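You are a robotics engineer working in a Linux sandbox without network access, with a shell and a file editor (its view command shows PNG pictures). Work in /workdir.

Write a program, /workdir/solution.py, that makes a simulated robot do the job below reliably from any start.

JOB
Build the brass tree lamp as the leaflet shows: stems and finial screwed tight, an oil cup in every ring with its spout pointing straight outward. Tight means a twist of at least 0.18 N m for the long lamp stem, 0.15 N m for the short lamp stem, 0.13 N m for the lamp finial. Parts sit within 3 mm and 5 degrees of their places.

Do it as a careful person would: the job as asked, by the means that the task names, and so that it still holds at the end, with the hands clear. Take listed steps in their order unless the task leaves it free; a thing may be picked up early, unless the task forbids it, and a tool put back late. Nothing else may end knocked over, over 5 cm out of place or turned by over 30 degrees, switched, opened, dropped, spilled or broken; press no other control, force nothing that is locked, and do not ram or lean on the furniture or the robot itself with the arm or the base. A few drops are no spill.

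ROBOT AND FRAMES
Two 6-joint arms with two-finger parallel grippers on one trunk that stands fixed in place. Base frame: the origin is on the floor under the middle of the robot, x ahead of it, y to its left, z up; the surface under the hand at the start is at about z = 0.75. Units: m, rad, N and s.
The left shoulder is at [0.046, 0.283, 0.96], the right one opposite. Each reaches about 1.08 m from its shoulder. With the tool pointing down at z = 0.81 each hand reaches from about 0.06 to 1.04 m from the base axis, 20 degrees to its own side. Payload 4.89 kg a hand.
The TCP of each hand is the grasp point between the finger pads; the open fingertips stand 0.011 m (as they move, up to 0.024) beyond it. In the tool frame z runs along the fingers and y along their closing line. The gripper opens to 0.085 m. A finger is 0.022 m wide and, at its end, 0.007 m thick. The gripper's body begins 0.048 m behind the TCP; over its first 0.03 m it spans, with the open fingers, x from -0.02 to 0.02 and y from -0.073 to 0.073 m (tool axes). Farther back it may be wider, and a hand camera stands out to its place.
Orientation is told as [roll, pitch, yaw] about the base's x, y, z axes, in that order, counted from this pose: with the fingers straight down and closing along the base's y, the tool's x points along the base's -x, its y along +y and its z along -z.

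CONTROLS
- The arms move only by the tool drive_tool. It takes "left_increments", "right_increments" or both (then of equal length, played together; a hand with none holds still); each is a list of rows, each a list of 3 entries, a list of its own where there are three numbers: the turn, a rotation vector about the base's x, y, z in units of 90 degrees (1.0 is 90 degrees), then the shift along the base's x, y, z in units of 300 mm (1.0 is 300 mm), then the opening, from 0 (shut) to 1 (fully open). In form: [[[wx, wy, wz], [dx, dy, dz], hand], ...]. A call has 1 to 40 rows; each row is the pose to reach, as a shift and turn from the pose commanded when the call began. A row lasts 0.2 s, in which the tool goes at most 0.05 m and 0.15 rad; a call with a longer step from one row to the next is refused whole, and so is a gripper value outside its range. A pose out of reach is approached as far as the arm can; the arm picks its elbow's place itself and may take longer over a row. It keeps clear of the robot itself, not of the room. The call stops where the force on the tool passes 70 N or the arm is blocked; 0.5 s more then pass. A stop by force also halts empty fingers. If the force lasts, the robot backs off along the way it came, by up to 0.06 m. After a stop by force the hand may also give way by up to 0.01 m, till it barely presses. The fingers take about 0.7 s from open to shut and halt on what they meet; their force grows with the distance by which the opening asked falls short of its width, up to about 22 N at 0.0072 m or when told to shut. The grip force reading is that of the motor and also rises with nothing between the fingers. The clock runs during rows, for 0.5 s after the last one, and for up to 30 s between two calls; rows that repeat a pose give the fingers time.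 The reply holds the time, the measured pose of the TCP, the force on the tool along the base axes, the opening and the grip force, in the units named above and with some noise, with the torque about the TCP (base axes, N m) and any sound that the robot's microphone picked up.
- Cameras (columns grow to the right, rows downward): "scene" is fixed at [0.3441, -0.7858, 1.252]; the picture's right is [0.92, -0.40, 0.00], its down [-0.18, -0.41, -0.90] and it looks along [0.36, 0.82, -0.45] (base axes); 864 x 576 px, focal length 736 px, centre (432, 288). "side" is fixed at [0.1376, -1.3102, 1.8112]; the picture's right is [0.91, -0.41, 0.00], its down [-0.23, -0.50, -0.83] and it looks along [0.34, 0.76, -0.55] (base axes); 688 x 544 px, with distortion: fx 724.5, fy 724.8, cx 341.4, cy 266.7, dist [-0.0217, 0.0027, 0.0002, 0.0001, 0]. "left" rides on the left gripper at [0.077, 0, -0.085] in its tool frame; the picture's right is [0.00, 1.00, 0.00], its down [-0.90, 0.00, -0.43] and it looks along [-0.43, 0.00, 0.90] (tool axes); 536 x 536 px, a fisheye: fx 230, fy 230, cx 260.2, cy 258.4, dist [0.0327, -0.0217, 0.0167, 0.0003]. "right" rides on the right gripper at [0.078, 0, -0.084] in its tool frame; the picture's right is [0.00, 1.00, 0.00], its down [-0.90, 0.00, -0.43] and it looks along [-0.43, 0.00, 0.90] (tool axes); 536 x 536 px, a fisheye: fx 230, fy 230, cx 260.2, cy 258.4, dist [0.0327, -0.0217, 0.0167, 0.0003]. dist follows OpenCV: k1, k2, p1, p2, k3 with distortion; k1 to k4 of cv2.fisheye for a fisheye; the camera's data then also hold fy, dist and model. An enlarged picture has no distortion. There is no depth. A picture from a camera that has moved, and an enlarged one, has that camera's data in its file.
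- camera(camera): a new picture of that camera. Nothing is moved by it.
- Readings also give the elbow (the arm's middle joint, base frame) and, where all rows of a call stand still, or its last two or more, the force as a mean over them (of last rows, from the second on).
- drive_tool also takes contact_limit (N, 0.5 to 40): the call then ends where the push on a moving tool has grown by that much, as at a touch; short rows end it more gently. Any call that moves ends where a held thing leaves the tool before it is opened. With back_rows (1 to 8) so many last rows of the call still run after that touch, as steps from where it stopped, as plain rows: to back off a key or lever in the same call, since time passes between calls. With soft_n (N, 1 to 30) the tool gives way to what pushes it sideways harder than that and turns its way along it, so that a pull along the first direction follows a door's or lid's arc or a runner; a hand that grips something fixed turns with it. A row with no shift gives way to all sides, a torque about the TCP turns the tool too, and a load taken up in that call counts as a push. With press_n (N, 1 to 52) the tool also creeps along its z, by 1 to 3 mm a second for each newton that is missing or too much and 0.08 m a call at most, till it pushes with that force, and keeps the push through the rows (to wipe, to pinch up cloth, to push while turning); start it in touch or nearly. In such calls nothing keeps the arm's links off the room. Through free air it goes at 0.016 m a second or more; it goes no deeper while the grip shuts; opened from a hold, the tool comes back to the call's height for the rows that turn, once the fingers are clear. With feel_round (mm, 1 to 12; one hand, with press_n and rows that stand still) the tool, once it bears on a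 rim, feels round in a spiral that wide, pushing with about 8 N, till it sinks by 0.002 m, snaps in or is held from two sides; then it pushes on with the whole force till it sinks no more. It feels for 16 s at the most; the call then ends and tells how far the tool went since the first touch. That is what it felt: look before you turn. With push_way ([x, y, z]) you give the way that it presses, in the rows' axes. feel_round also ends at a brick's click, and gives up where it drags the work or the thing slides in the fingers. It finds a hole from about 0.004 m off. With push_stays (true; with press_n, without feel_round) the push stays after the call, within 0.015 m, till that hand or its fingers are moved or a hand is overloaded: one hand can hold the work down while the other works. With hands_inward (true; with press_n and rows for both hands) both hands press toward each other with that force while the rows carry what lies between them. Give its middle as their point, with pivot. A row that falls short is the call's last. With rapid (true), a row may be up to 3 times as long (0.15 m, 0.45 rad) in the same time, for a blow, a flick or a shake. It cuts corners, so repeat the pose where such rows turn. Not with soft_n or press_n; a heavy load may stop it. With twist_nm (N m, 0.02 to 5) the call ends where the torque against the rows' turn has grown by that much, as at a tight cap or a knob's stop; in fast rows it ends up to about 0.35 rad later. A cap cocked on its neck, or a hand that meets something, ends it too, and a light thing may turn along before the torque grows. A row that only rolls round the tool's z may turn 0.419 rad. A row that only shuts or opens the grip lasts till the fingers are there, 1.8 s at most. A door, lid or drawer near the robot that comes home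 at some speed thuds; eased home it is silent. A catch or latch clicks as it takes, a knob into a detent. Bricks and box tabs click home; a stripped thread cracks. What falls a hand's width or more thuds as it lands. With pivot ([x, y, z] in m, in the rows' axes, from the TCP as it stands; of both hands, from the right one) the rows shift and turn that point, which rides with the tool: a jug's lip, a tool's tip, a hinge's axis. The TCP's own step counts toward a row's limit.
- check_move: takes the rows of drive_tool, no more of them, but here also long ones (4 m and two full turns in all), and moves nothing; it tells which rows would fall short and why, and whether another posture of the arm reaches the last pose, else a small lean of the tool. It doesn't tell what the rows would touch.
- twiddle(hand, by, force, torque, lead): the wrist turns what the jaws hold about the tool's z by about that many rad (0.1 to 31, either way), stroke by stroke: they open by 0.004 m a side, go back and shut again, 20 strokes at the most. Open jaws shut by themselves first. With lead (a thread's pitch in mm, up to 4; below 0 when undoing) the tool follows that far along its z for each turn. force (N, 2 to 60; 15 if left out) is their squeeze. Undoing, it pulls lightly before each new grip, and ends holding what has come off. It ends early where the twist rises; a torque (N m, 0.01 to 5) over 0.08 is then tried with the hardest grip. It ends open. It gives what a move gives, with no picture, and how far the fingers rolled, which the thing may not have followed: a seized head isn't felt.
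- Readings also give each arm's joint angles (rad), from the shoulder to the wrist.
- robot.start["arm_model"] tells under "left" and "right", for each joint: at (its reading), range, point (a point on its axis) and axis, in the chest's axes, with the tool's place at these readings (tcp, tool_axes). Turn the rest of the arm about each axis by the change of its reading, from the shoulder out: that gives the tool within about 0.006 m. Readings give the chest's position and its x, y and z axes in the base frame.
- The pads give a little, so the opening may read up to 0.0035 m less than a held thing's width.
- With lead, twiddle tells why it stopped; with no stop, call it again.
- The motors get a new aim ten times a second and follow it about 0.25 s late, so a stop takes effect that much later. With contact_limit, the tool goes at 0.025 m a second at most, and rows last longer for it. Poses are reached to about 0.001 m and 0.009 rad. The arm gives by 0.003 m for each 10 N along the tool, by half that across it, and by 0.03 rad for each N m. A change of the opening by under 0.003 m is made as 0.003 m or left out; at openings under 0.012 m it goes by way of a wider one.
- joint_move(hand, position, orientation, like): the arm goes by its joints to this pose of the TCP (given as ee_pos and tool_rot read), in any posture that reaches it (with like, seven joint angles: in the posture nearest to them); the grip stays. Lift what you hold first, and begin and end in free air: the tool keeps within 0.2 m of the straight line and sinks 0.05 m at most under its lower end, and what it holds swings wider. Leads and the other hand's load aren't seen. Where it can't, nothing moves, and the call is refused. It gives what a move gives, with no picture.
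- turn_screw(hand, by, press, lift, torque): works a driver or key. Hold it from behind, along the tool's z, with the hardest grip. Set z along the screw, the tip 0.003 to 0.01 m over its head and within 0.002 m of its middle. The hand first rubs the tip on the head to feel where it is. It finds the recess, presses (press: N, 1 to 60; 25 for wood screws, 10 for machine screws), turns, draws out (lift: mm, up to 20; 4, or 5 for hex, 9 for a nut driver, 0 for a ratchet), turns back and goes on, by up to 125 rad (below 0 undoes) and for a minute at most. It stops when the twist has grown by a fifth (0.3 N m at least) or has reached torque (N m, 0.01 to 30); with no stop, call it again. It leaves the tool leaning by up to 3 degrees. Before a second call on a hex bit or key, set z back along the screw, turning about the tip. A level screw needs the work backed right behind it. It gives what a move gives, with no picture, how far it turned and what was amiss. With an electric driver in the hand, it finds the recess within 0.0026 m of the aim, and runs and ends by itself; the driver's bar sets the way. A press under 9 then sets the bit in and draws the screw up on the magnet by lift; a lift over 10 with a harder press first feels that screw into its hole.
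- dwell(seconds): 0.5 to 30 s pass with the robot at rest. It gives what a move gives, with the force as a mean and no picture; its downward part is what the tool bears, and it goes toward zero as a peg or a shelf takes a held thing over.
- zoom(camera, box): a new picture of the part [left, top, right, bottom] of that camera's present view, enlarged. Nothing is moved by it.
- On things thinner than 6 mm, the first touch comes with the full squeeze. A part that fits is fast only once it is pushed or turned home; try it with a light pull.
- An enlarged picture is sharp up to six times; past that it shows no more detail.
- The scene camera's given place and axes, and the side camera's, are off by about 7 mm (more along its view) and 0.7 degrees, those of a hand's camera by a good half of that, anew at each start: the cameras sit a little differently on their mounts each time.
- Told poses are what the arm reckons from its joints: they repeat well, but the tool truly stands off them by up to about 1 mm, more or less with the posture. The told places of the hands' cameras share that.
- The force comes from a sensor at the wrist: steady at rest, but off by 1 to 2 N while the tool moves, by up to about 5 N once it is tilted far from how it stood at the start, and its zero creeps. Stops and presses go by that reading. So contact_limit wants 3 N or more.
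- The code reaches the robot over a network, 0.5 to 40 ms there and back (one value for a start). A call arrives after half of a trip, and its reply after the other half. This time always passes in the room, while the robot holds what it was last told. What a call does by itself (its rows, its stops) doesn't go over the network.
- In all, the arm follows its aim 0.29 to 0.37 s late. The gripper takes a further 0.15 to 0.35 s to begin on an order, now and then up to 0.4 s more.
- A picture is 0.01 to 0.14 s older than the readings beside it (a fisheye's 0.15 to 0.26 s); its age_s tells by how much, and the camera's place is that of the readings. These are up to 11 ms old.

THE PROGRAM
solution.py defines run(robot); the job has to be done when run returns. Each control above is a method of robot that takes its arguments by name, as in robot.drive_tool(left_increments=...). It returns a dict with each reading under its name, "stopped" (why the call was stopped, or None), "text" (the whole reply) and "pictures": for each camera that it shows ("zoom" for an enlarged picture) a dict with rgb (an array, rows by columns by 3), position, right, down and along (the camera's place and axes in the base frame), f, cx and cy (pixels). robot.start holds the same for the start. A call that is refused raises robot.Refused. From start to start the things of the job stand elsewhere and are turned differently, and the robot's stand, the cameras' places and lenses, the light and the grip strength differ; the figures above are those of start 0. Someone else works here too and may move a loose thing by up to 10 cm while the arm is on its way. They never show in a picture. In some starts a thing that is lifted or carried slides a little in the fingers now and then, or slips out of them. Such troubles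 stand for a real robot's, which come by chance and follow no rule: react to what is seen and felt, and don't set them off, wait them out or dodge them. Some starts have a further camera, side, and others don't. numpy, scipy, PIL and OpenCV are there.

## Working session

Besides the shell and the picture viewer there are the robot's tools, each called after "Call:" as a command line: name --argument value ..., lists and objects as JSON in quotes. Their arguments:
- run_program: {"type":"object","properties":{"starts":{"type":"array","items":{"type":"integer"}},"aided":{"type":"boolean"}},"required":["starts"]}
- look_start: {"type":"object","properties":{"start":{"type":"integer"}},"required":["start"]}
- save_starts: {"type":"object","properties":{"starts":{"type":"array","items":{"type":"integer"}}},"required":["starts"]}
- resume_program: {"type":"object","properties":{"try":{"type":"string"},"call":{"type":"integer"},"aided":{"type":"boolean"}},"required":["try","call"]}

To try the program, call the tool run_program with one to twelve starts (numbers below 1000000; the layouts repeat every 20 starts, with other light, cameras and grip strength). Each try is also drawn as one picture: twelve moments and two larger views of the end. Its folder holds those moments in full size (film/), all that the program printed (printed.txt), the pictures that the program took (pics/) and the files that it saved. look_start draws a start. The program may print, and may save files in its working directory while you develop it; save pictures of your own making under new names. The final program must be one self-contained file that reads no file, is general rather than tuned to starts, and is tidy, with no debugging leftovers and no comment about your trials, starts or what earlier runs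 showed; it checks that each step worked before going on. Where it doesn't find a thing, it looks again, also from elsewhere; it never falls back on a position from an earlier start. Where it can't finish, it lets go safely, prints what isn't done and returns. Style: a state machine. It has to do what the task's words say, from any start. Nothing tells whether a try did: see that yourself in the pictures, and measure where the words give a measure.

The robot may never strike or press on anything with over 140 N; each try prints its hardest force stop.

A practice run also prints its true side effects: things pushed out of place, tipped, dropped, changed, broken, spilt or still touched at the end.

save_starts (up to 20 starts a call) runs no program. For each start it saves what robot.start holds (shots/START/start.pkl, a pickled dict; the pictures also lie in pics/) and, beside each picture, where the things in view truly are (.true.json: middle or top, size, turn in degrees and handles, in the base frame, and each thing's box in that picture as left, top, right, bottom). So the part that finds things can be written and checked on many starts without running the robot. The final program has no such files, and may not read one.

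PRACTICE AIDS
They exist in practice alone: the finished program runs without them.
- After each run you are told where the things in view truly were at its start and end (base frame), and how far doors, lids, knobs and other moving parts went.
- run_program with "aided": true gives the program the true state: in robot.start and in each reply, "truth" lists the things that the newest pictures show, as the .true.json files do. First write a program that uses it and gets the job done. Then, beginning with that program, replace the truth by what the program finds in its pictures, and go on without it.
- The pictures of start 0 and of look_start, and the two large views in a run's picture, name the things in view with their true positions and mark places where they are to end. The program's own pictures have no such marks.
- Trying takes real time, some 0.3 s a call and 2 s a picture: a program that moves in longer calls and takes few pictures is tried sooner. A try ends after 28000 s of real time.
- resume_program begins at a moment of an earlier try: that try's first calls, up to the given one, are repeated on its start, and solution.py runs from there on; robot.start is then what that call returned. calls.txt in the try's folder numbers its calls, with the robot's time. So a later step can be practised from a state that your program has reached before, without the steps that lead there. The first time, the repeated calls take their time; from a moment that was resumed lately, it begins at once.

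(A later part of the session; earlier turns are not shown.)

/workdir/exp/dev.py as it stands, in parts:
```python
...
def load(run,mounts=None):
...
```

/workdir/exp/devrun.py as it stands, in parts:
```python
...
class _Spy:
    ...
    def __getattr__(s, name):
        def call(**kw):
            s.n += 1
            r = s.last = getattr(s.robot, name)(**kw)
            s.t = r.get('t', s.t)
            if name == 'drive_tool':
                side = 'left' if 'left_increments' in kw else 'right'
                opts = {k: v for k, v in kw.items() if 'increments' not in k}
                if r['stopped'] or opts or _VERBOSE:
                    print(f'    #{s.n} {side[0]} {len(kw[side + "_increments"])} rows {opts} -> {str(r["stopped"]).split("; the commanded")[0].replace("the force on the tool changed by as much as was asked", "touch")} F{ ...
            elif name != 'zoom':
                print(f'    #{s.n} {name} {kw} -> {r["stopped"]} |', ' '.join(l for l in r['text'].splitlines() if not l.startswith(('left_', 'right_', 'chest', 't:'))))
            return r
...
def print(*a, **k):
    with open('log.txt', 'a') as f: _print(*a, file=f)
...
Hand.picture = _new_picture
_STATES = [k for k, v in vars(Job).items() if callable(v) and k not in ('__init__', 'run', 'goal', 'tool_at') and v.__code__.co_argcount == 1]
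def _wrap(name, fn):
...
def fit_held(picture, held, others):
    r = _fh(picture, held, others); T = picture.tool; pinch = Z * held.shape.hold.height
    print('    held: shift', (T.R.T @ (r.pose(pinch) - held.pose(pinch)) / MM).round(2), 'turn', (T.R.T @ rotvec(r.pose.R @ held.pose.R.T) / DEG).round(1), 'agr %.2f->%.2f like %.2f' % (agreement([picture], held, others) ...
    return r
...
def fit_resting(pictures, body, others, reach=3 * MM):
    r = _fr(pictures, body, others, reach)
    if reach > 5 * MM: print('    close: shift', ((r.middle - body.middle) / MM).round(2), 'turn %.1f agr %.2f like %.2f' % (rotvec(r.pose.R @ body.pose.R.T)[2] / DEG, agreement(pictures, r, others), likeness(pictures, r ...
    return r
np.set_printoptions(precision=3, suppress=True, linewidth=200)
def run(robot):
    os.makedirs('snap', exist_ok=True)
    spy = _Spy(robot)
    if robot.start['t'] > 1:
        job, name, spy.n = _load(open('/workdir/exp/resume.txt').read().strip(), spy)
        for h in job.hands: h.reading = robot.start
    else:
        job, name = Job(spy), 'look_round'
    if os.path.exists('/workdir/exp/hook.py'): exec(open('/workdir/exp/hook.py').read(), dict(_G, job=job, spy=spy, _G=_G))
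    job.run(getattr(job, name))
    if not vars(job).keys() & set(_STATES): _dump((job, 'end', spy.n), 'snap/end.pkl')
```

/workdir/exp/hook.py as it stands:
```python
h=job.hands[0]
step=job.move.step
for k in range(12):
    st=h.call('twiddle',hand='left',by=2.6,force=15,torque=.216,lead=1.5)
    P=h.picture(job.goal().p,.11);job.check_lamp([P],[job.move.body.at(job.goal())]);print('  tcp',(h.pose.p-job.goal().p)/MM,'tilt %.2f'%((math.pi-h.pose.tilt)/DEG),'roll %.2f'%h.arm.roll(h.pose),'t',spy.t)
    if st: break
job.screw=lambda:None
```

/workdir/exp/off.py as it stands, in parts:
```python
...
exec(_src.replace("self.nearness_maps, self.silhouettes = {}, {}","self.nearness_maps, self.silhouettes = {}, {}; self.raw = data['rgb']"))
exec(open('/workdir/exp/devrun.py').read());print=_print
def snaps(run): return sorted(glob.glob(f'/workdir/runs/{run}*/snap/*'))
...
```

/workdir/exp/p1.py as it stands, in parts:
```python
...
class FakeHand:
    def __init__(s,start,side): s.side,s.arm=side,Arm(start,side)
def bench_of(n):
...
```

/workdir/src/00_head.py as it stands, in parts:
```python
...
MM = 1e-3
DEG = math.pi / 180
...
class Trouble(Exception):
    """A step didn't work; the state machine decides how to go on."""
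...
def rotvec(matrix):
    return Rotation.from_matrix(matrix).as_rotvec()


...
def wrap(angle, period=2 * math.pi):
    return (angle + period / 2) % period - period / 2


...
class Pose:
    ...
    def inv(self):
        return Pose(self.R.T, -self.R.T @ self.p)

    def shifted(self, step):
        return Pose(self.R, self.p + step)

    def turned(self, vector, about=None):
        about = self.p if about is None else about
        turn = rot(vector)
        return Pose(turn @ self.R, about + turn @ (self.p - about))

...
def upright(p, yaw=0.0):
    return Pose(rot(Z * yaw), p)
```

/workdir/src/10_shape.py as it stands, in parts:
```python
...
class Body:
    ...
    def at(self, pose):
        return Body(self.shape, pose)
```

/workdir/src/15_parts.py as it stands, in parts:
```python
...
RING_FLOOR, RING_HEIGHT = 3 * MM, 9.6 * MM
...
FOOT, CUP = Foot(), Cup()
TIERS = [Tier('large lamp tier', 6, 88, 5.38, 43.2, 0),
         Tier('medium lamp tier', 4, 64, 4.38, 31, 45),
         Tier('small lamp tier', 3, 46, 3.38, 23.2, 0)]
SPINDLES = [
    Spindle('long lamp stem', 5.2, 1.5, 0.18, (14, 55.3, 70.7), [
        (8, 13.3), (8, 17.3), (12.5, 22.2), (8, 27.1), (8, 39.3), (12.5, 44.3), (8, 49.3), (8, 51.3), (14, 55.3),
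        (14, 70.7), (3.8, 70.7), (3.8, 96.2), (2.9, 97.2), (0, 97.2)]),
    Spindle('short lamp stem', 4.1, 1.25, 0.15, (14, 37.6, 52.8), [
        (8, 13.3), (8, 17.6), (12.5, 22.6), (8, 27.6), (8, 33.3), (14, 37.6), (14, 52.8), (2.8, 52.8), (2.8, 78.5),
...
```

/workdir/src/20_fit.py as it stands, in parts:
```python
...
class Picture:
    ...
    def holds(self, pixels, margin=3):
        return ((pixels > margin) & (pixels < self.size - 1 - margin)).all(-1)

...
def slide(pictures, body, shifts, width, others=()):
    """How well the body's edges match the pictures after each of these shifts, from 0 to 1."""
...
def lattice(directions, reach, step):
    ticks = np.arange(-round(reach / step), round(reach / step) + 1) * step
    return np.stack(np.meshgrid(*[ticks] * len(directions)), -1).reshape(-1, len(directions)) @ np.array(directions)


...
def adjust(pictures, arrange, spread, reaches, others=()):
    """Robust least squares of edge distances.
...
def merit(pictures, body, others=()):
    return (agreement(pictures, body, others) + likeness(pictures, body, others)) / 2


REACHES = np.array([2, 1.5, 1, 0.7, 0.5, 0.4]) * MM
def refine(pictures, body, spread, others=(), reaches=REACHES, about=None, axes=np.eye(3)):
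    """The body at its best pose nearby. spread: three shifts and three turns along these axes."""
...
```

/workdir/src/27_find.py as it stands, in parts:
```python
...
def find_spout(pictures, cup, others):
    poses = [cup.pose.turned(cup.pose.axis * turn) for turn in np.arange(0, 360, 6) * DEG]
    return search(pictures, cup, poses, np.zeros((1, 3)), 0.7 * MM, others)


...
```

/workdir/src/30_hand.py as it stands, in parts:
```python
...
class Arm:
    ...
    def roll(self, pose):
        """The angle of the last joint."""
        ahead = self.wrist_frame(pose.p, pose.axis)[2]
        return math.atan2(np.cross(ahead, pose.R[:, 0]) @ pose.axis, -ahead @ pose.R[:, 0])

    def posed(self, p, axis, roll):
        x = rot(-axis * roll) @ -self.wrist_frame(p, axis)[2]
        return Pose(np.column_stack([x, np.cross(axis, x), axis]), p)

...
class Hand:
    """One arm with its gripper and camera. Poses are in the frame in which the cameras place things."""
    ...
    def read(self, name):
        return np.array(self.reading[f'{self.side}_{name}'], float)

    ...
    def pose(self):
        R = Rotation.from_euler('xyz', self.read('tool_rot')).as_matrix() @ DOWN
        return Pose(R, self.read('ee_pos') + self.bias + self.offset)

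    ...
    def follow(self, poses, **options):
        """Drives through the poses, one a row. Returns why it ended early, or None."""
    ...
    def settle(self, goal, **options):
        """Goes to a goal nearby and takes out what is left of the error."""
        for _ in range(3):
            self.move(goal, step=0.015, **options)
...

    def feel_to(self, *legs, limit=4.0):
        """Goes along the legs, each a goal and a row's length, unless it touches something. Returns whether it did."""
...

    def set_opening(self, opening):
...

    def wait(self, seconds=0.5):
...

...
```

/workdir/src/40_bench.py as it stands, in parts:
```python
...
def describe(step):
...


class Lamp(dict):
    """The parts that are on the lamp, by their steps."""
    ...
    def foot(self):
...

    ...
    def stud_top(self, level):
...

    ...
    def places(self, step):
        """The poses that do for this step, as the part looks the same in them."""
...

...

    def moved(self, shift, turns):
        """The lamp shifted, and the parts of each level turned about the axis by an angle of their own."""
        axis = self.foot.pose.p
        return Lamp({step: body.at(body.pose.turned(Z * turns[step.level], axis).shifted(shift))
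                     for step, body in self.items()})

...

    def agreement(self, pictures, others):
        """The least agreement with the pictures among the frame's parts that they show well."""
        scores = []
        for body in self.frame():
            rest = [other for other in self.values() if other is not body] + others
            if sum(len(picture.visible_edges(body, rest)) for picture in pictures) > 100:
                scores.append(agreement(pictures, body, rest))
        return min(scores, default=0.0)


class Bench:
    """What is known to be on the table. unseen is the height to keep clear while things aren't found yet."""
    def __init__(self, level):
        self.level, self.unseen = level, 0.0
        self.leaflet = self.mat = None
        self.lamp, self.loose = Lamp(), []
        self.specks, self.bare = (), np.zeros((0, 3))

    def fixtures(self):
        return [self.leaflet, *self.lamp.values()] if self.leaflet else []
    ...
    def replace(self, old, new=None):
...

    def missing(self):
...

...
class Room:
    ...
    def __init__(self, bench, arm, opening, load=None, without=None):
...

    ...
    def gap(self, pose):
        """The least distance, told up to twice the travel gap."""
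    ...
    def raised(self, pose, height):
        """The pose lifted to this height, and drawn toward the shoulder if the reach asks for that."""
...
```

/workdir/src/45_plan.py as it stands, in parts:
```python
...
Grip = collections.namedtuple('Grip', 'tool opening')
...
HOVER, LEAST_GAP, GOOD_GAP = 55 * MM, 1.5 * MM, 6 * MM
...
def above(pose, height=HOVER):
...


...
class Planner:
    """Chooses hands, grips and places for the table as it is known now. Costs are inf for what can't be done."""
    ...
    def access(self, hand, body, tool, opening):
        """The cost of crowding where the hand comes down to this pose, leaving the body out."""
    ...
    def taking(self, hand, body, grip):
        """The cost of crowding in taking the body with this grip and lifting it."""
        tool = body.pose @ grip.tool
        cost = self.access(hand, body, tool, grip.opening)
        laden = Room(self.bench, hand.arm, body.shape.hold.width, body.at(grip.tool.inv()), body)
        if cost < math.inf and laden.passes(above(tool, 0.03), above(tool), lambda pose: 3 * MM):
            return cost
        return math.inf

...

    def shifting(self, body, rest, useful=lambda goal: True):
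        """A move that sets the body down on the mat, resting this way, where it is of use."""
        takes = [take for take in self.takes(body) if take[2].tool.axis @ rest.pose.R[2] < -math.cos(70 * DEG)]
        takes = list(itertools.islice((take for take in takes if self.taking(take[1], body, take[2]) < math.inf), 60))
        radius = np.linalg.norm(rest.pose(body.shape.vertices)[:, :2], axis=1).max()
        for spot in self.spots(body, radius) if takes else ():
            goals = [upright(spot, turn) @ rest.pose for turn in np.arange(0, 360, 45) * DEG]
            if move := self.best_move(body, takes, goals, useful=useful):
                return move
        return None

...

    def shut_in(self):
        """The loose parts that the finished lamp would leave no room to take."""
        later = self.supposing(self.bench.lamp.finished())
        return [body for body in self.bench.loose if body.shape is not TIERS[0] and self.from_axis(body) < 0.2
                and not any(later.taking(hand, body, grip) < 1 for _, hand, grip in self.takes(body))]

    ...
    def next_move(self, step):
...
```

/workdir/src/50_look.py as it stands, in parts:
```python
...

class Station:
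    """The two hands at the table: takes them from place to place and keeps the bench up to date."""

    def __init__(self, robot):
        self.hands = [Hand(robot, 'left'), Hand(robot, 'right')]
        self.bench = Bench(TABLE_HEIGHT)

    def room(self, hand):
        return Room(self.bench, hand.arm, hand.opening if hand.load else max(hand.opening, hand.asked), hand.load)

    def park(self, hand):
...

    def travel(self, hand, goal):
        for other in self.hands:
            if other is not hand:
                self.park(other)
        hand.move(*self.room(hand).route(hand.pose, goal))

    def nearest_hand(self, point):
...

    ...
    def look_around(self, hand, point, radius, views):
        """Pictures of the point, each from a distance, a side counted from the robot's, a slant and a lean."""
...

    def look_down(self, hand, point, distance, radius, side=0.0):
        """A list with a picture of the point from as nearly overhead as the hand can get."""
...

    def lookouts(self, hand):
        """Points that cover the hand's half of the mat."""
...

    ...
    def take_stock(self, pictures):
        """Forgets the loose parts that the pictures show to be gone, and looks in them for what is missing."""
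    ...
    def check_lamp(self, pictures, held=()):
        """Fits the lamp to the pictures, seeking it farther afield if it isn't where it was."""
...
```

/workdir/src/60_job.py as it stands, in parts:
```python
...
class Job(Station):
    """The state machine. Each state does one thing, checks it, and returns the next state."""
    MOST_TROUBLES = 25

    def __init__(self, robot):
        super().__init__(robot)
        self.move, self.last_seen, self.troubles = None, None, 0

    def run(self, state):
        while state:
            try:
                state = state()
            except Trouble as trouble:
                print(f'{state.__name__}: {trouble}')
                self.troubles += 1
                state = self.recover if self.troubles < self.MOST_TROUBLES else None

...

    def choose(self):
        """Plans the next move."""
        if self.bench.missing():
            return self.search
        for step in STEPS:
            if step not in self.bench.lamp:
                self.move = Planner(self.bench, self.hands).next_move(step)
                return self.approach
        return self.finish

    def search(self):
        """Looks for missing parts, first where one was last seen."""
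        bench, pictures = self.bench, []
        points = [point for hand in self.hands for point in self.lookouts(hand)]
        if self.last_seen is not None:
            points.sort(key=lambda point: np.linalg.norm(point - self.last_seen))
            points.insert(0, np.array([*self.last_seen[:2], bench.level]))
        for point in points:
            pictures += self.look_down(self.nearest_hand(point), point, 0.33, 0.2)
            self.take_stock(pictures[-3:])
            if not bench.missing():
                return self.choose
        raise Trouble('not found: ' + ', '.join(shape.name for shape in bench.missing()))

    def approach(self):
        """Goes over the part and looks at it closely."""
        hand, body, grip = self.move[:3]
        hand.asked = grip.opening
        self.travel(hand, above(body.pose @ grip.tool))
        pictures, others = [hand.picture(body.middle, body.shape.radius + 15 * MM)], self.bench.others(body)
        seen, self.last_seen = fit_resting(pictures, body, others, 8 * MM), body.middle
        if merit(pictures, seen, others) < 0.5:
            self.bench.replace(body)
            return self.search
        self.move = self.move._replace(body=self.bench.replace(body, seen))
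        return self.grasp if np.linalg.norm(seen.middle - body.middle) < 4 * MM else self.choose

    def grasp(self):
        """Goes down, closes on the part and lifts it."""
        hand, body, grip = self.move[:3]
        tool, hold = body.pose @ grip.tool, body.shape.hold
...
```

View /workdir/v/a.png

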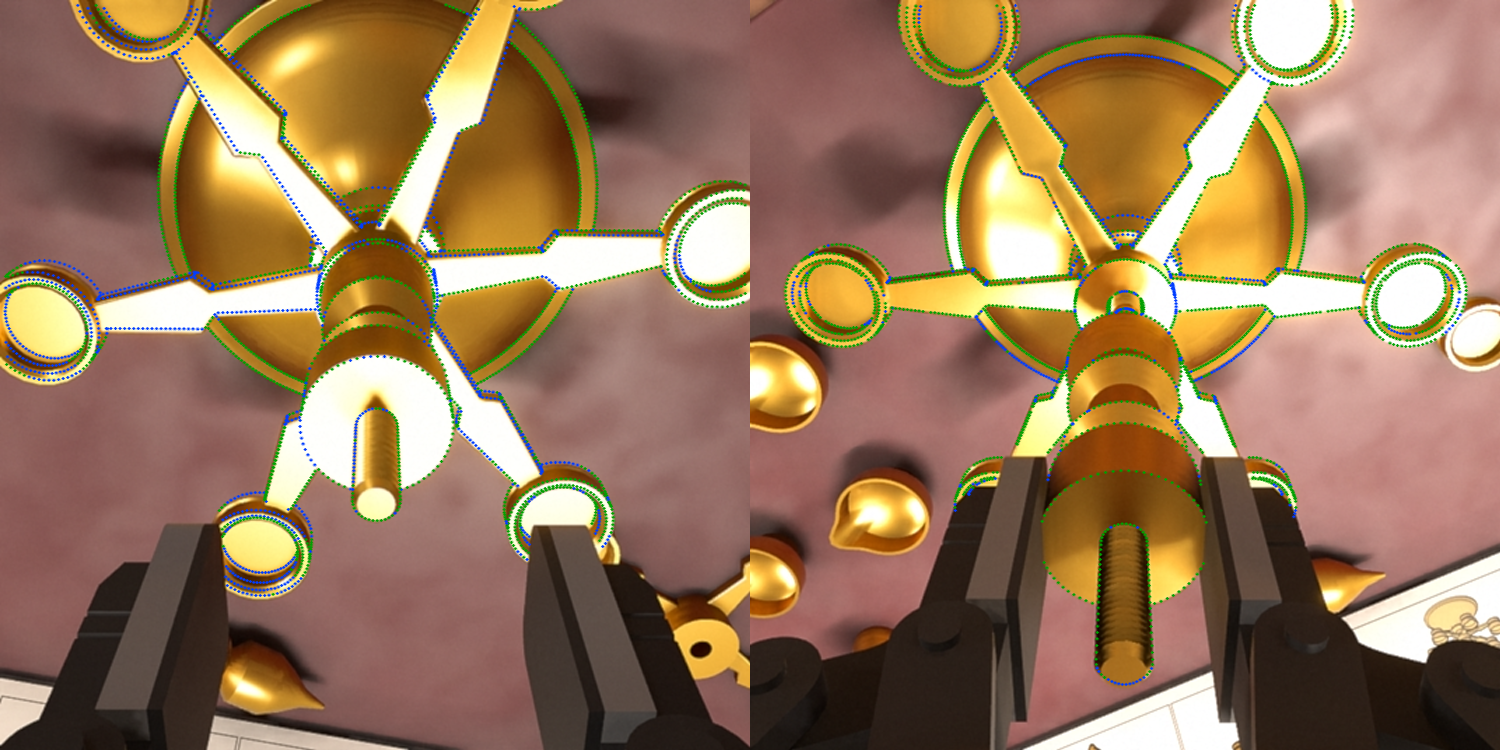

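```bash
cd /workdir && python3 - <<'E'
s=open('src/40_bench.py').read()
old=s[s.index('    def moved(self'):s.index('    def agreement(self')]
s=s.replace(old,'''    def moved(self, shift, plays=np.zeros((len(TIERS), 3))):
        """The lamp shifted, and each tier with its cups moved on its stud by an x, y and turn of its own."""
        lamp = Lamp()
        for step, body in self.items():
            x, y, turn = plays[step.level] * (step.shape is CUP or step.shape in TIERS)
            lamp[step] = body.at(body.pose.turned(Z * turn, self.foot.pose.p).shifted(shift + x * X + y * Y))
        return lamp

    def frame(self):
        return [body for step, body in self.items() if step.shape is not CUP]

    def fitted(self, pictures, others):
        """The lamp at its best pose nearby. Its cups are left out of the fit, as they may have shifted."""
        def arranged(x):
            return self.moved(x[:3], x[4:].reshape(-1, 3) + Z * x[3])

        cups = [body for step, body in self.items() if step.shape is CUP]
        spread = [3 * MM, 3 * MM, 1 * MM, 2 * DEG] + [0.3 * MM, 0.3 * MM, 0.5 * DEG] * len(TIERS)
        return arranged(adjust(pictures, lambda x: (arranged(x).frame(), None), spread, REACHES, others + cups))

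    def sought(self, pictures, reach, others):
        """The lamp as the pictures show it within this reach of where it is, its tiers turned any way."""
        lamp, plays = self, np.zeros((len(TIERS), 3))
        for span, step in ((reach, max(reach / 40, 1 * MM)), (3 * MM, 1 * MM)):
            shifts = lattice([X, Y], span, step)
            score = sum(slide(pictures, body, shifts, step, others) for body in lamp.frame() if body.shape not in TIERS)
            lamp = lamp.moved(shifts[np.argmax(score)])
        for step, body in lamp.items():
            if step.shape in TIERS:
                turns = np.arange(-0.5, 0.5, 0.02) * step.shape.period
                scores = [slide(pictures, body.at(body.pose.turned(Z * turn)), np.zeros((1, 3)), 1 * MM, others)[0]
                          for turn in turns]
                plays[step.level, 2] = turns[np.argmax(scores)]
        return lamp.moved(np.zeros(3), plays).fitted(pictures, others)

''')
s=s.replace('''        self.specks, self.bare = (), np.zeros((0, 3))
''','''        self.specks, self.bare = (), np.zeros((0, 3))
        self.failed_grips = []
''')
open('src/40_bench.py','w').write(s)

s=open('src/45_plan.py').read()
s=s.replace('''        tool = body.pose @ grip.tool
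        cost = self.access(hand, body, tool, grip.opening)
''','''        if hand.load:
            return 0.0
        tool = body.pose @ grip.tool
        cost = self.access(hand, body, tool, grip.opening)
        cost += sum(np.linalg.norm(tool.p - failed.p) < 0.02 and np.linalg.norm(rotvec(tool.R @ failed.R.T)) < 0.25
                    for failed in self.bench.failed_grips)
''')
s=s.replace('''    def shifting(self, body, rest, useful=lambda goal: True):
        """A move that sets the body down on the mat, resting this way, where it is of use."""
        takes = [take for take in self.takes(body) if''','''    def shifting(self, body, rest, useful=lambda goal: True, takes=None):
        """A move that sets the body down on the mat, resting this way, where it is of use."""
        takes = [take for take in takes or self.takes(body) if''')
s=s.replace('''    def shut_in(self):''','''    def putting_down(self, hand):
        """A move that sets down what the hand holds."""
        body = hand.held
        takes = [(0.0, hand, Grip(hand.load.pose.inv(), body.shape.hold.width + 10 * MM))]
        for move in filter(None, (self.shifting(body, rest, takes=takes) for rest in body.shape.rests)):
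            return move
        raise Trouble(f'no place was found to put the {body.shape.name} down')

    def shut_in(self):''')
open('src/45_plan.py','w').write(s)

s=open('src/27_find.py').read()
s+='''

def fit_seated(pictures, body, others):
    """A cup or spindle on the lamp at its best pose. A cup may point any way, a spindle may stand high."""
    if body.shape is CUP:
        body = find_spout(pictures, body, others)
    body = search(pictures, body, [body.pose], lattice([Z], 7 * MM, 0.5 * MM), 0.7 * MM, others)
    spread = [1 * MM, 1 * MM, 1 * MM, 1 * DEG, 1 * DEG, 5 * DEG * (body.shape is CUP)]
    return refine(pictures, body, spread, others, REACHES[1:], body.pose.p)
'''
open('src/27_find.py','w').write(s)

s=open('src/50_look.py').read()
s+='''
    def check_part(self, pictures, step):
        """Whether a cup or spindle sits in its place. If it isn't on the lamp, or a cup sits badly, it comes off the list."""
        lamp = self.bench.lamp
        others, place = self.bench.others(lamp[step]), lamp.place(step)
        lamp[step] = seen = fit_seated(pictures, lamp[step].at(place), others)
        if agreement(pictures, seen, others) < 0.35:
            del lamp[step]
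            return False
        aside, height = np.linalg.norm((seen.pose.p - place.p)[:2]), (seen.pose.p - place.p)[2]
        turn = abs(wrap(seen.pose.yaw - place.yaw)) * (step.shape is CUP)
        if aside < 2.2 * MM and height < 2 * MM and seen.pose.tilt < 3.5 * DEG and turn < 3 * DEG:
            return True
        if step.shape is CUP:
            self.bench.replace(None, lamp.pop(step))
        return False
'''
open('src/50_look.py','w').write(s)

s=open('src/60_job.py').read()
s=s[:s.index('    def choose(self):')]+'''    def choose(self):
        """Plans the next move."""
        bench, self.tries = self.bench, 0
        if self.troubles >= self.MOST_TROUBLES or self.moves >= self.MOST_MOVES:
            return self.finish
        if bench.missing() - self.lost:
            return self.search
        for step in (step for step in STEPS if step not in bench.lamp):
            if any(body.shape is step.shape for body in bench.loose):
                self.move, self.moves = Planner(bench, self.hands).next_move(step), self.moves + 1
                return self.approach
            if step.shape is not CUP:
                break
        return self.finish if self.inspected else self.inspect

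    def search(self):
        """Looks for missing parts, first where one was last seen."""
        bench, pictures = self.bench, []
        points = [point for hand in self.hands for point in self.lookouts(hand)]
        if self.last_seen is not None:
            points.sort(key=lambda point: np.linalg.norm(point - self.last_seen))
            points.insert(0, np.array([*self.last_seen[:2], bench.level]))
        for point in points:
            pictures += self.look_down(self.nearest_hand(point), point, 0.33, 0.2)
            self.take_stock(pictures[-3:])
            if not bench.missing() - self.lost:
                return self.choose
        self.lost = bench.missing()
        raise Trouble('not found: ' + ', '.join(shape.name for shape in self.lost))

    def approach(self):
        """Goes over the part and looks at it closely."""
        hand, body, grip = self.move[:3]
        hand.asked, self.inspected = grip.opening, False
        self.travel(hand, above(body.pose @ grip.tool))
        pictures, others = [hand.picture(body.middle, body.shape.radius + 15 * MM)], self.bench.others(body)
        seen, self.last_seen = fit_resting(pictures, body, others, 8 * MM), body.middle
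        if merit(pictures, seen, others) < 0.55:
            self.bench.replace(body)
            return self.search
        self.move = self.move._replace(body=self.bench.replace(body, seen))
        turn = np.linalg.norm(rotvec(seen.pose.R @ body.pose.R.T))
        return self.grasp if np.linalg.norm(seen.middle - body.middle) < 4 * MM and turn < 8 * DEG else self.choose

    def grasp(self):
        """Goes down, closes on the part and lifts it."""
        hand, body, grip = self.move[:3]
        tool, hold = body.pose @ grip.tool, body.shape.hold
        self.bench.failed_grips.append(tool)
        if hand.feel_to((above(tool, HOVER - 5 * MM), 2 * MM), (above(tool, 10 * MM), 5 * MM), (tool, 2.5 * MM)):
            raise Trouble(f'the fingers touched something on their way to the {body.shape.name}')
        hand.set_opening(0)
        if abs(hand.opening + 1 * MM - hold.width) > 3 * MM:
            raise Trouble(f'the fingers did not close on the {body.shape.name}')
        inside = hand.pose.inv() @ body.pose
        hand.load = body.at(inside.shifted(-Y * inside(Z * hold.height)[1]))
        self.bench.replace(body)
        self.bench.failed_grips.pop()
        hand.move(above(hand.pose), step=0.02)
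        return self.carry

    def goal(self):
        """Where the part is to go."""
        _, _, _, goal, step = self.move
        if step is None:
            return goal
        if step.shape in SPINDLES:
            return upright(self.bench.lamp.place(step).p, goal.yaw)
        return min(self.bench.lamp.places(step), key=lambda place: abs(wrap(place.yaw - goal.yaw)))

    def tool_at(self, height):
        """The tool's pose that has the held part so high above its goal."""
        return above(self.goal() @ self.move.hand.load.pose.inv(), height)

    def carry(self):
        """Takes the part over its goal."""
        self.travel(self.move.hand, self.tool_at(45 * MM))
        return self.aim

    def aim(self):
        """Sees how the part sits in the fingers and where the lamp stands."""
        hand, step, others = self.move.hand, self.move.step, self.bench.others()
        if not hand.gripping:
            raise Trouble('the part has left the fingers')
        picture = hand.picture((hand.held.middle + self.goal().p) / 2, max(hand.load.shape.radius + 0.03, 0.08))
        held = fit_held(picture, hand.held, others)
        if agreement([picture], held, others) < 0.35:
            raise Trouble(f'the {held.shape.name} was not seen in the fingers')
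        hand.load = held.at(picture.tool.inv() @ held.pose)
        if step:
            self.check_lamp([picture], [held])
        if step and step.shape in SPINDLES and hand.load.pose.tilt < math.pi - 2.5 * DEG:
            raise Trouble(f'the {held.shape.name} is askew in the fingers')
        return self.lower if np.linalg.norm(self.tool_at(45 * MM).p - hand.pose.p) < 15 * MM else self.carry

    def lower(self):
        """Lowers the part till it rests at its goal, or a spindle on the start of the thread."""
        hand, step = self.move.hand, self.move.step
        if step is None or step.shape is CUP:
            entry = (RING_HEIGHT - RING_FLOOR) * bool(step)
        else:
            entry = (self.bench.lamp.stud_top(step.level) - self.goal().p)[2]
        hand.settle(self.tool_at(entry + 10 * MM))
        hand.feel_to((self.tool_at(entry + 4 * MM), 3 * MM), (self.tool_at(-1.5 * MM), 1.2 * MM))
        short, threaded = (hand.held.pose.p - self.goal().p)[2], step and step.shape in SPINDLES
        if hand.gripping and short < (entry if threaded else 5 * MM) - 2.5 * MM:
            return self.screw if threaded else self.release
        hand.move(self.tool_at(45 * MM), step=0.02)
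        self.tries += 1
        if self.tries >= 3:
            raise Trouble(f'the {hand.load.shape.name} does not go down')
        return self.aim

    def let_go(self):
        hand, body, _, _, step = self.move
        if step:
            self.bench.lamp[step] = body.at(self.goal())
        else:
            self.bench.replace(None, body.at(self.goal()))
        hand.load = None

    def centre_on_spindle(self):
        """Sets the open fingers squarely round the spindle that is on the lamp."""
        hand, _, grip, _, step = self.move
        hand.asked = grip.opening
        hand.settle(hand.arm.posed(self.bench.lamp.place(step)(grip.tool.p), -Z, hand.arm.roll(hand.pose)))

    def screw(self):
        """Runs the spindle down its thread, with a grip so light that it slips before the lamp would turn."""
        hand, spindle = self.move.hand, self.move.step.shape
        self.let_go()
        for _ in range(5):
            stopped = hand.call('twiddle', hand=hand.side, by=31, force=6, lead=spindle.pitch)
            self.centre_on_spindle()
            if stopped:
                return self.tighten
        raise Trouble(f'the {spindle.name} does not come to its seat')

    def tighten(self):
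        """Turns the spindle on in small steps, till the wrist steadily reads more than the twist asked for."""
        hand, spindle = self.move.hand, self.move.step.shape
        hand.wait(1.0)
        zero, twists = hand.read('torque')[2], [0.0]
        hand.set_opening(0)
        while min(twists[-2:]) < spindle.twist + self.SPARE_TWIST and len(twists) < 35:
            hand.follow([hand.pose.turned(-Z * 0.015)] * 3)
            twists.append(hand.read('torque')[2] - zero)
        print('twists', np.round(twists, 2))
        if min(twists[-2:]) >= spindle.twist + self.SPARE_TWIST:
            return self.release
        self.tries += 1
        if self.tries >= 5:
            raise Trouble(f'the {spindle.name} does not come tight')
        return self.screw

    def release(self):
        """Lets go and lifts the hand clear."""
        hand = self.move.hand
        hand.set_opening(self.move.grip.opening)
        self.let_go()
        self.rise(hand)
        return self.check if self.move.step else self.choose

    def check(self):
        """Sees that the part sits on the lamp as it should."""
        hand, step = self.move.hand, self.move.step
        placed = self.bench.lamp[step]
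        self.last_seen = placed.middle
        pictures = [hand.picture(placed.pose.p, 0.07 if step.shape is CUP else TIERS[step.level].radius + 0.02)]
        if step.shape in SPINDLES:
            pictures += self.look_around(hand, placed.pose.p, 0.12, SIDE_VIEWS)
        self.check_lamp(pictures)
        if step.shape in TIERS or self.check_part(pictures, step):
            return self.choose
        raise Trouble(f'{describe(step)} does not sit as it should')

    def inspect(self):
        """Looks the whole lamp over from all round."""
        self.inspected = True
        return self.choose

    def recover(self):
        """Frees the hands, so that the job can go on from what is on the table."""
        for hand in self.hands:
            if hand.load and not hand.gripping:
                hand.load, self.last_seen = None, hand.pose.p
            if hand.asked == 0 and not hand.load:
                hand.set_opening(hand.opening + 12 * MM)
            if self.room(hand).gap(hand.pose) < 8 * MM:
                self.rise(hand)
            if hand.load:
                self.move, self.tries = Planner(self.bench, self.hands).putting_down(hand), 0
                return self.carry
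        return self.look_round if self.bench.unseen and self.troubles < self.MOST_TROUBLES else self.choose

    def finish(self):
        """Takes the hands clear and tells what isn't done."""
        for hand in self.hands:
            self.park(hand)
        undone = [describe(step) for step in STEPS if step not in self.bench.lamp]
        print('Not done: ' + ', '.join(undone) if undone else 'The lamp is built.')
        return None


def run(robot):
    job = Job(robot)
    job.run(job.look_round)
'''
s=s.replace('''    MOST_TROUBLES = 25
''','''    MOST_TROUBLES, MOST_MOVES = 20, 80
    SPARE_TWIST = 0.05
''')
s=s.replace('''        self.move, self.last_seen, self.troubles = None, None, 0
''','''        self.move = self.last_seen = None
        self.troubles = self.moves = self.tries = 0
        self.lost, self.inspected = collections.Counter(), False
''')
s=s.replace("self.recover if self.troubles < self.MOST_TROUBLES else None","self.recover if self.troubles < self.MOST_TROUBLES + 5 else None")
open('src/60_job.py','w').write(s)
s=open('src/50_look.py').read()
s=s.replace('''

class Station:''','''SIDE_VIEWS = [(0.24, -0.9, 0.9, 0.45), (0.24, 0.9, 0.9, 0.45)]


class Station:''')
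s=s.replace('''    def travel(self''','''    def rise(self, hand):
        hand.move(self.room(hand).raised(hand.pose, hand.pose.p[2] + HOVER), step=0.02)

    def travel(self''')
open('src/50_look.py','w').write(s)
s=open('exp/devrun.py').read()
s=s.replace("('__init__', 'run', 'goal', 'tool_at')","('__init__', 'run', 'goal', 'tool_at', 'let_go', 'centre_on_spindle')")
s=s.replace("np.set_printoptions(precision=3",'''_fs = fit_seated
def fit_seated(pictures, body, others):
    r = _fs(pictures, body, others)
    print('    seated', body.shape.name, 'off', ((r.pose.p - body.pose.p) / MM).round(2), 'tilt %.1f turn %.1f agr %.2f' % (r.pose.tilt / DEG, wrap(r.pose.yaw - body.pose.yaw) / DEG, agreement(pictures, r, others)))
    return r
_ft = Hand.feel_to
def _feel(self, *legs, **k):
    r = _ft(self, *legs, **k)
    print('      felt', r, 'off goal', ((self.pose.p - legs[-1][0].p) / MM).round(2))
    return r
Hand.feel_to = _feel
np.set_printoptions(precision=3''')
s=s.replace("""if r['stopped'] or opts or _VERBOSE:""","""if r['stopped'] or _VERBOSE:""")
s=s.replace("""            if name == 'drive_tool':""","""            extra = [l for l in r.get('text', '').splitlines() if 'sound' in l.lower() or 'heard' in l.lower()]
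            if extra: print(f'    #{s.n} SOUND', extra)
            if name == 'drive_tool':""")
s=s.replace("elif name != 'zoom':","elif name not in ('zoom', 'dwell'):")
s=s.replace("""        for h in job.hands: h.reading = robot.start
""","""        for h in job.hands: h.reading = robot.start
        fresh = Job.__new__(Job); _si = Station.__init__; Station.__init__ = lambda *a: None; Job.__init__(fresh, None); Station.__init__ = _si
        for o, f in ((job, fresh), (job.bench, Bench(0))):
            for k, v in vars(f).items(): vars(o).setdefault(k, v)
""")
open('exp/devrun.py','w').write(s)
E
sed -i 's/def __init__(s,start,side): s.side,s.arm=side,Arm(start,side)/def __init__(s,start,side): s.side,s.arm,s.load=side,Arm(start,side),None/' exp/p1.py
rm exp/hook.py; ./build.sh exp/devrun.py
```

```text
(no output)
```

Call:
run_program --starts '[0,2,3,5]'

```text
start 0: the program ran to its end; ended at 1665 s after 483 calls; force stops 0; side effects: none; picture: runs/016_start0/film.png
truly, at the start (base frame, m): lamp foot middle [0.67, 0.05, 0.81], turned -90.0 degrees; oil cup middle [0.575, -0.109, 0.772], turned -90.0 degrees; oil cup middle [0.575, -0.184, 0.772], turned -90.0 degrees; oil cup middle [0.575, -0.259, 0.772], turned -90.0 degrees; large lamp tier middle [0.65, 0.355, 0.767], turned 0.0 degrees; oil cup middle [0.649, -0.109, 0.772], turned -90.0 degrees; oil cup middle [0.649, -0.184, 0.772], turned -90.0 degrees; medium lamp tier middle [0.81, 0.215, 0.767], turned -70.0 degrees; oil cup middle [0.575, -0.334, 0.772], turned -90.0 degrees; oil cup middle [0.649, -0.259, 0.772], turned -90.0 degrees; oil cup middle [0.649, -0.334, 0.772], turned -90.0 degrees; oil cup middle [0.723, -0.109, 0.772], turned -90.0 degrees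; small lamp tier middle [0.841, 0.398, 0.767], turned -75.0 degrees; oil cup middle [0.723, -0.184, 0.772], turned -90.0 degrees; oil cup middle [0.723, -0.259, 0.772], turned -90.0 degrees; oil cup middle [0.723, -0.334, 0.772], turned -90.0 degrees
truly, at the end (base frame, m): lamp foot middle [0.67, 0.05, 0.81], turned -93.0 degrees; oil cup middle [0.629, 0.133, 0.85], turned 116.0 degrees; oil cup middle [0.712, -0.032, 0.85], turned -63.0 degrees; oil cup middle [0.618, 0.006, 0.936], turned -139.0 degrees; large lamp tier middle [0.67, 0.051, 0.842], turned -33.0 degrees; oil cup middle [0.763, 0.045, 0.85], turned -3.0 degrees; oil cup middle [0.579, 0.056, 0.85], turned 177.0 degrees; medium lamp tier middle [0.67, 0.051, 0.928], turned -94.0 degrees; oil cup middle [0.648, 0.096, 1.004], turned 116.0 degrees; oil cup middle [0.722, 0.096, 0.936], turned 41.0 degrees; oil cup middle [0.715, -0.001, 0.936], turned -49.0 degrees; oil cup middle [0.72, 0.128, 0.85], turned 57.0 degrees; small lamp tier middle [0.682, 0.049, 0.996], turned -94.0 degrees; oil cup middle [0.619, -0.026, 0.85], turned -123.0 degrees; oil cup middle [0.626, 0.102, 0.936], turned 131.0 degrees; oil cup middle [0.721, 0.046, 1.004], turned -4.0 degrees

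start 2: the program ran to its end; ended at 1657 s after 459 calls; force stops 0; side effects: none; picture: runs/016_start2/film.png
truly, at the start (base frame, m): lamp foot middle [0.72, 0.1, 0.81], turned -90.0 degrees; oil cup middle [0.625, -0.059, 0.772], turned -90.0 degrees; oil cup middle [0.625, -0.134, 0.772], turned -90.0 degrees; oil cup middle [0.625, -0.209, 0.772], turned -90.0 degrees; large lamp tier middle [0.7, 0.405, 0.767], turned 0.0 degrees; oil cup middle [0.699, -0.059, 0.772], turned -90.0 degrees; oil cup middle [0.699, -0.134, 0.772], turned -90.0 degrees; medium lamp tier middle [0.86, 0.265, 0.767], turned -70.0 degrees; oil cup middle [0.625, -0.284, 0.772], turned -90.0 degrees; oil cup middle [0.699, -0.209, 0.772], turned -90.0 degrees; oil cup middle [0.699, -0.284, 0.772], turned -90.0 degrees; oil cup middle [0.773, -0.059, 0.772], turned -90.0 degrees; small lamp tier middle [0.891, 0.448, 0.767], turned -75.0 degrees; oil cup middle [0.773, -0.134, 0.772], turned -90.0 degrees; oil cup middle [0.773, -0.209, 0.772], turned -90.0 degrees; oil cup middle [0.773, -0.284, 0.772], turned -90.0 degrees
truly, at the end (base frame, m): lamp foot middle [0.721, 0.101, 0.81], turned -107.0 degrees; oil cup middle [0.702, 0.19, 0.85], turned 103.0 degrees; oil cup middle [0.611, -0.154, 0.771], turned -106.0 degrees; oil cup middle [0.782, 0.132, 0.936], turned 26.0 degrees; large lamp tier middle [0.721, 0.101, 0.842], turned -47.0 degrees; oil cup middle [0.81, 0.073, 0.85], turned -17.0 degrees; oil cup middle [0.633, 0.128, 0.85], turned 162.0 degrees; medium lamp tier middle [0.72, 0.101, 0.928], turned -109.0 degrees; oil cup middle [0.751, 0.039, 0.936], turned -64.0 degrees; oil cup middle [0.654, 0.038, 0.85], turned -137.0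 degrees; oil cup middle [0.691, 0.163, 0.936], turned 116.0 degrees; oil cup middle [0.789, 0.163, 0.85], turned 43.0 degrees; small lamp tier middle [0.732, 0.097, 0.996], turned -108.0 degrees; oil cup middle [0.643, 0.019, 0.772], turned -130.0 degrees; oil cup middle [0.742, 0.011, 0.85], turned -77.0 degrees; oil cup middle [0.659, 0.072, 0.936], turned -155.0 degrees

start 3: the program did not end by itself; ended at 135 s after 57 calls; force stops 0; side effects: none; picture: runs/016_start3/film.png
truly, at the start (base frame, m): lamp foot middle [0.72, 0.0, 0.81], turned -90.0 degrees; oil cup middle [0.625, -0.159, 0.772], turned -90.0 degrees; oil cup middle [0.625, -0.234, 0.772], turned -90.0 degrees; oil cup middle [0.625, -0.309, 0.772], turned -90.0 degrees; large lamp tier middle [0.7, 0.305, 0.767], turned 0.0 degrees; oil cup middle [0.699, -0.159, 0.772], turned -90.0 degrees; oil cup middle [0.699, -0.234, 0.772], turned -90.0 degrees; medium lamp tier middle [0.86, 0.165, 0.767], turned -70.0 degrees; oil cup middle [0.625, -0.384, 0.772], turned -90.0 degrees; oil cup middle [0.699, -0.309, 0.772], turned -90.0 degrees; oil cup middle [0.699, -0.384, 0.772], turned -90.0 degrees; oil cup middle [0.773, -0.159, 0.772], turned -90.0 degrees; small lamp tier middle [0.891, 0.348, 0.767], turned -75.0 degrees; oil cup middle [0.773, -0.234, 0.772], turned -90.0 degrees; oil cup middle [0.773, -0.309, 0.772], turned -90.0 degrees; oil cup middle [0.773, -0.384, 0.772], turned -90.0 degrees
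truly, at the end (base frame, m): lamp foot middle [0.72, 0.0, 0.81], turned -90.0 degrees; oil cup middle [0.625, -0.159, 0.772], turned -90.0 degrees; oil cup middle [0.625, -0.234, 0.772], turned -90.0 degrees; oil cup middle [0.625, -0.309, 0.772], turned -90.0 degrees; large lamp tier middle [0.7, 0.305, 0.767], turned 0.0 degrees; oil cup middle [0.699, -0.159, 0.772], turned -90.0 degrees; oil cup middle [0.699, -0.234, 0.772], turned -90.0 degrees; medium lamp tier middle [0.86, 0.165, 0.767], turned -70.0 degrees; oil cup middle [0.625, -0.384, 0.772], turned -90.0 degrees; oil cup middle [0.699, -0.309, 0.772], turned -90.0 degrees; oil cup middle [0.699, -0.384, 0.772], turned -90.0 degrees; oil cup middle [0.773, -0.159, 0.772], turned -90.0 degrees; small lamp tier middle [0.891, 0.348, 0.767], turned -75.0 degrees; oil cup middle [0.773, -0.234, 0.772], turned -90.0 degrees; oil cup middle [0.773, -0.309, 0.772], turned -90.0 degrees; oil cup middle [0.773, -0.384, 0.772], turned -90.0 degrees

start 5: the program ran to its end; ended at 1586 s after 428 calls; force stops 0; side effects: none; picture: runs/016_start5/film.png
truly, at the start (base frame, m): lamp foot middle [0.67, 0.05, 0.81], turned -90.0 degrees; oil cup middle [0.575, -0.109, 0.772], turned -90.0 degrees; oil cup middle [0.575, -0.184, 0.772], turned -90.0 degrees; oil cup middle [0.575, -0.259, 0.772], turned -90.0 degrees; large lamp tier middle [0.65, 0.355, 0.767], turned 0.0 degrees; oil cup middle [0.649, -0.109, 0.772], turned -90.0 degrees; oil cup middle [0.649, -0.184, 0.772], turned -90.0 degrees; medium lamp tier middle [0.81, 0.215, 0.767], turned -70.0 degrees; oil cup middle [0.575, -0.334, 0.772], turned -90.0 degrees; oil cup middle [0.649, -0.259, 0.772], turned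 -90.0 degrees; oil cup middle [0.649, -0.334, 0.772], turned -90.0 degrees; oil cup middle [0.723, -0.109, 0.772], turned -90.0 degrees; small lamp tier middle [0.841, 0.398, 0.767], turned -75.0 degrees; oil cup middle [0.723, -0.184, 0.772], turned -90.0 degrees; oil cup middle [0.723, -0.259, 0.772], turned -90.0 degrees; oil cup middle [0.723, -0.334, 0.772], turned -90.0 degrees
truly, at the end (base frame, m): lamp foot middle [0.67, 0.05, 0.81], turned -105.0 degrees; oil cup middle [0.647, 0.139, 0.85], turned 105.0 degrees; oil cup middle [0.695, -0.039, 0.85], turned -75.0 degrees; oil cup middle [0.611, 0.018, 0.936], turned -152.0 degrees; large lamp tier middle [0.671, 0.05, 0.842], turned -45.0 degrees; oil cup middle [0.76, 0.026, 0.85], turned -15.0 degrees; oil cup middle [0.582, 0.073, 0.85], turned 165.0 degrees; medium lamp tier middle [0.671, 0.05, 0.928], turned -106.0 degrees; oil cup middle [0.656, 0.099, 1.004], turned 105.0 degrees; oil cup middle [0.731, 0.083, 0.936], turned 29.0 degrees; oil cup middle [0.704, -0.011, 0.936], turned -61.0 degrees; oil cup middle [0.736, 0.115, 0.85], turned 45.0 degrees; small lamp tier middle [0.682, 0.047, 0.996], turned -104.0 degrees; oil cup middle [0.605, -0.016, 0.85], turned -135.0 degrees; oil cup middle [0.638, 0.111, 0.936], turned 118.0 degrees; oil cup middle [0.719, 0.037, 1.004], turned -14.0 degrees
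```

```bash
cd /workdir; for d in runs/016*; do echo == $d; grep -vE "^\[|^    " $d/log.txt | cut -c1-200; grep -E "SOUND|#" $d/log.txt | grep -v "touch F" | sed 's/{.*}//' | cut -c1-200; tail -1 $d/log.txt; done
```

```text
== runs/016_start0
grasp: the left hand was stopped: stopped in row 7 (left hand): the held thing left the tool; the commanded pose is now the measured one
twists [0.   0.41 0.41]
twists [0.   0.23 0.22]
grasp: the fingers did not close on the oil cup
grasp: the left hand was stopped: stopped in row 8 (left hand): the held thing left the tool; the commanded pose is now the measured one
twists [0.   0.19 0.26]
The lamp is built.
    #104 l 9 rows  -> stopped in row 7 (left hand): the held thing left the tool F[-0.3 -0.4  0.1] T[ 0.05 -0.04  0.01] op 0.0
    #119 twiddle  -> None | fingers rolled: 18.5 strokes: 7
    #123 twiddle  -> it turns too hard, or the strokes slip, at about 0.47 N m | fingers rolled: 7.47 strokes: 7 stopped: it turns too hard, or the strokes slip, at about 0.47 N m
    #287 twiddle  -> None | fingers rolled: 17.977 strokes: 7
    #291 twiddle  -> it turns too hard, or the strokes slip, at about 0.46 N m | fingers rolled: 7.802 strokes: 7 stopped: it turns too hard, or the strokes slip, at about 0.46 N m
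    #376 l 9 rows  -> stopped in row 8 (left hand): the held thing left the tool F[0.  0.2 0. ] T[-0.02 -0.02  0.02] op 0.0
    #419 twiddle  -> None | fingers rolled: 18.5 strokes: 7
    #423 twiddle  -> None | fingers rolled: 15.708 strokes: 6
    #425 twiddle  -> it turns too hard, or the strokes slip, at about 0.41 N m | fingers rolled: 4.485 strokes: 6 stopped: it turns too hard, or the strokes slip, at about 0.41 N m
The lamp is built.
== runs/016_start2
twists [0.   0.25 0.37]
carry: the right hand was stopped: stopped in row 9 (right hand): the held thing left the tool; the commanded pose is now the measured one
aim: the part has left the fingers
grasp: the right hand was stopped: stopped in row 9 (right hand): the held thing left the tool; the commanded pose is now the measured one
aim: the part has left the fingers
search: not found: oil cup
twists [0.   0.36 0.33]
check: the lamp does not look as it should
twists [0.   0.19 0.25]
choose: no way was found to take the oil cup
choose: no way was found to take the oil cup
choose: no way was found to take the oil cup
choose: no way was found to take the oil cup
choose: no way was found to take the oil cup
choose: no way was found to take the oil cup
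choose: no way was found to take the oil cup
choose: no way was found to take the oil cup
choose: no way was found to take the oil cup
choose: no way was found to take the oil cup
choose: no way was found to take the oil cup
choose: no way was found to take the oil cup
choose: no way was found to take the oil cup
choose: no way was found to take the oil cup
Not done: oil cup 2 of the small lamp tier, oil cup 3 of the small lamp tier
    #107 twiddle  -> None | fingers rolled: 18.151 strokes: 7
    #111 twiddle  -> it turns too hard, or the strokes slip, at about 0.57 N m | fingers rolled: 7.313 strokes: 7 stopped: it turns too hard, or the strokes slip, at about 0.57 N m
    #191 r 14 rows  -> stopped in row 9 (right hand): the held thing left the tool F[ 0.5  0.8 -0.1] T[-0.06  0.06 -0.01] op 4.8
    #200 r 9 rows  -> stopped in row 9 (right hand): the held thing left the tool F[0.  1.3 0.2] T[-0.14 -0.01  0.02] op 28.5
    #291 twiddle  -> None | fingers rolled: 18.151 strokes: 7
    #295 twiddle  -> it turns too hard, or the strokes slip, at about 0.69 N m | fingers rolled: 7.4 strokes: 7 stopped: it turns too hard, or the strokes slip, at about 0.69 N m
    #406 twiddle  -> None | fingers rolled: 15.01 strokes: 8
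    #410 twiddle  -> None | fingers rolled: 15.708 strokes: 6
    #414 twiddle  -> it turns too hard, or the strokes slip, at about 0.64 N m | fingers rolled: 6.964 strokes: 7 stopped: it turns too hard, or the strokes slip, at about 0.64 N m
Not done: oil cup 2 of the small lamp tier, oil cup 3 of the small lamp tier
== runs/016_start3
[6 t=15 cpu=3] survey
== runs/016_start5
twists [0.   0.33 0.4 ]
check: oil cup 1 of the large lamp tier does not sit as it should
twists [0.   0.33 0.35]
twists [0.   0.17 0.35 0.28]
The lamp is built.
    #98 twiddle  -> None | fingers rolled: 17.977 strokes: 7
    #100 twiddle  -> it turns too hard, or the strokes slip, at about 0.60 N m | fingers rolled: 7.714 strokes: 7 stopped: it turns too hard, or the strokes slip, at about 0.60 N m
    #249 twiddle  -> None | fingers rolled: 15.01 strokes: 8
    #253 twiddle  -> it turns too hard, or the strokes slip, at about 0.71 N m | fingers rolled: 10.158 strokes: 8 stopped: it turns too hard, or the strokes slip, at about 0.71 N m
    #359 twiddle  -> None | fingers rolled: 17.977 strokes: 7
    #363 twiddle  -> None | fingers rolled: 15.708 strokes: 6
    #367 twiddle  -> it turns too hard, or the strokes slip, at about 0.68 N m | fingers rolled: 4.573 strokes: 6 stopped: it turns too hard, or the strokes slip, at about 0.68 N m
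The lamp is built.
```

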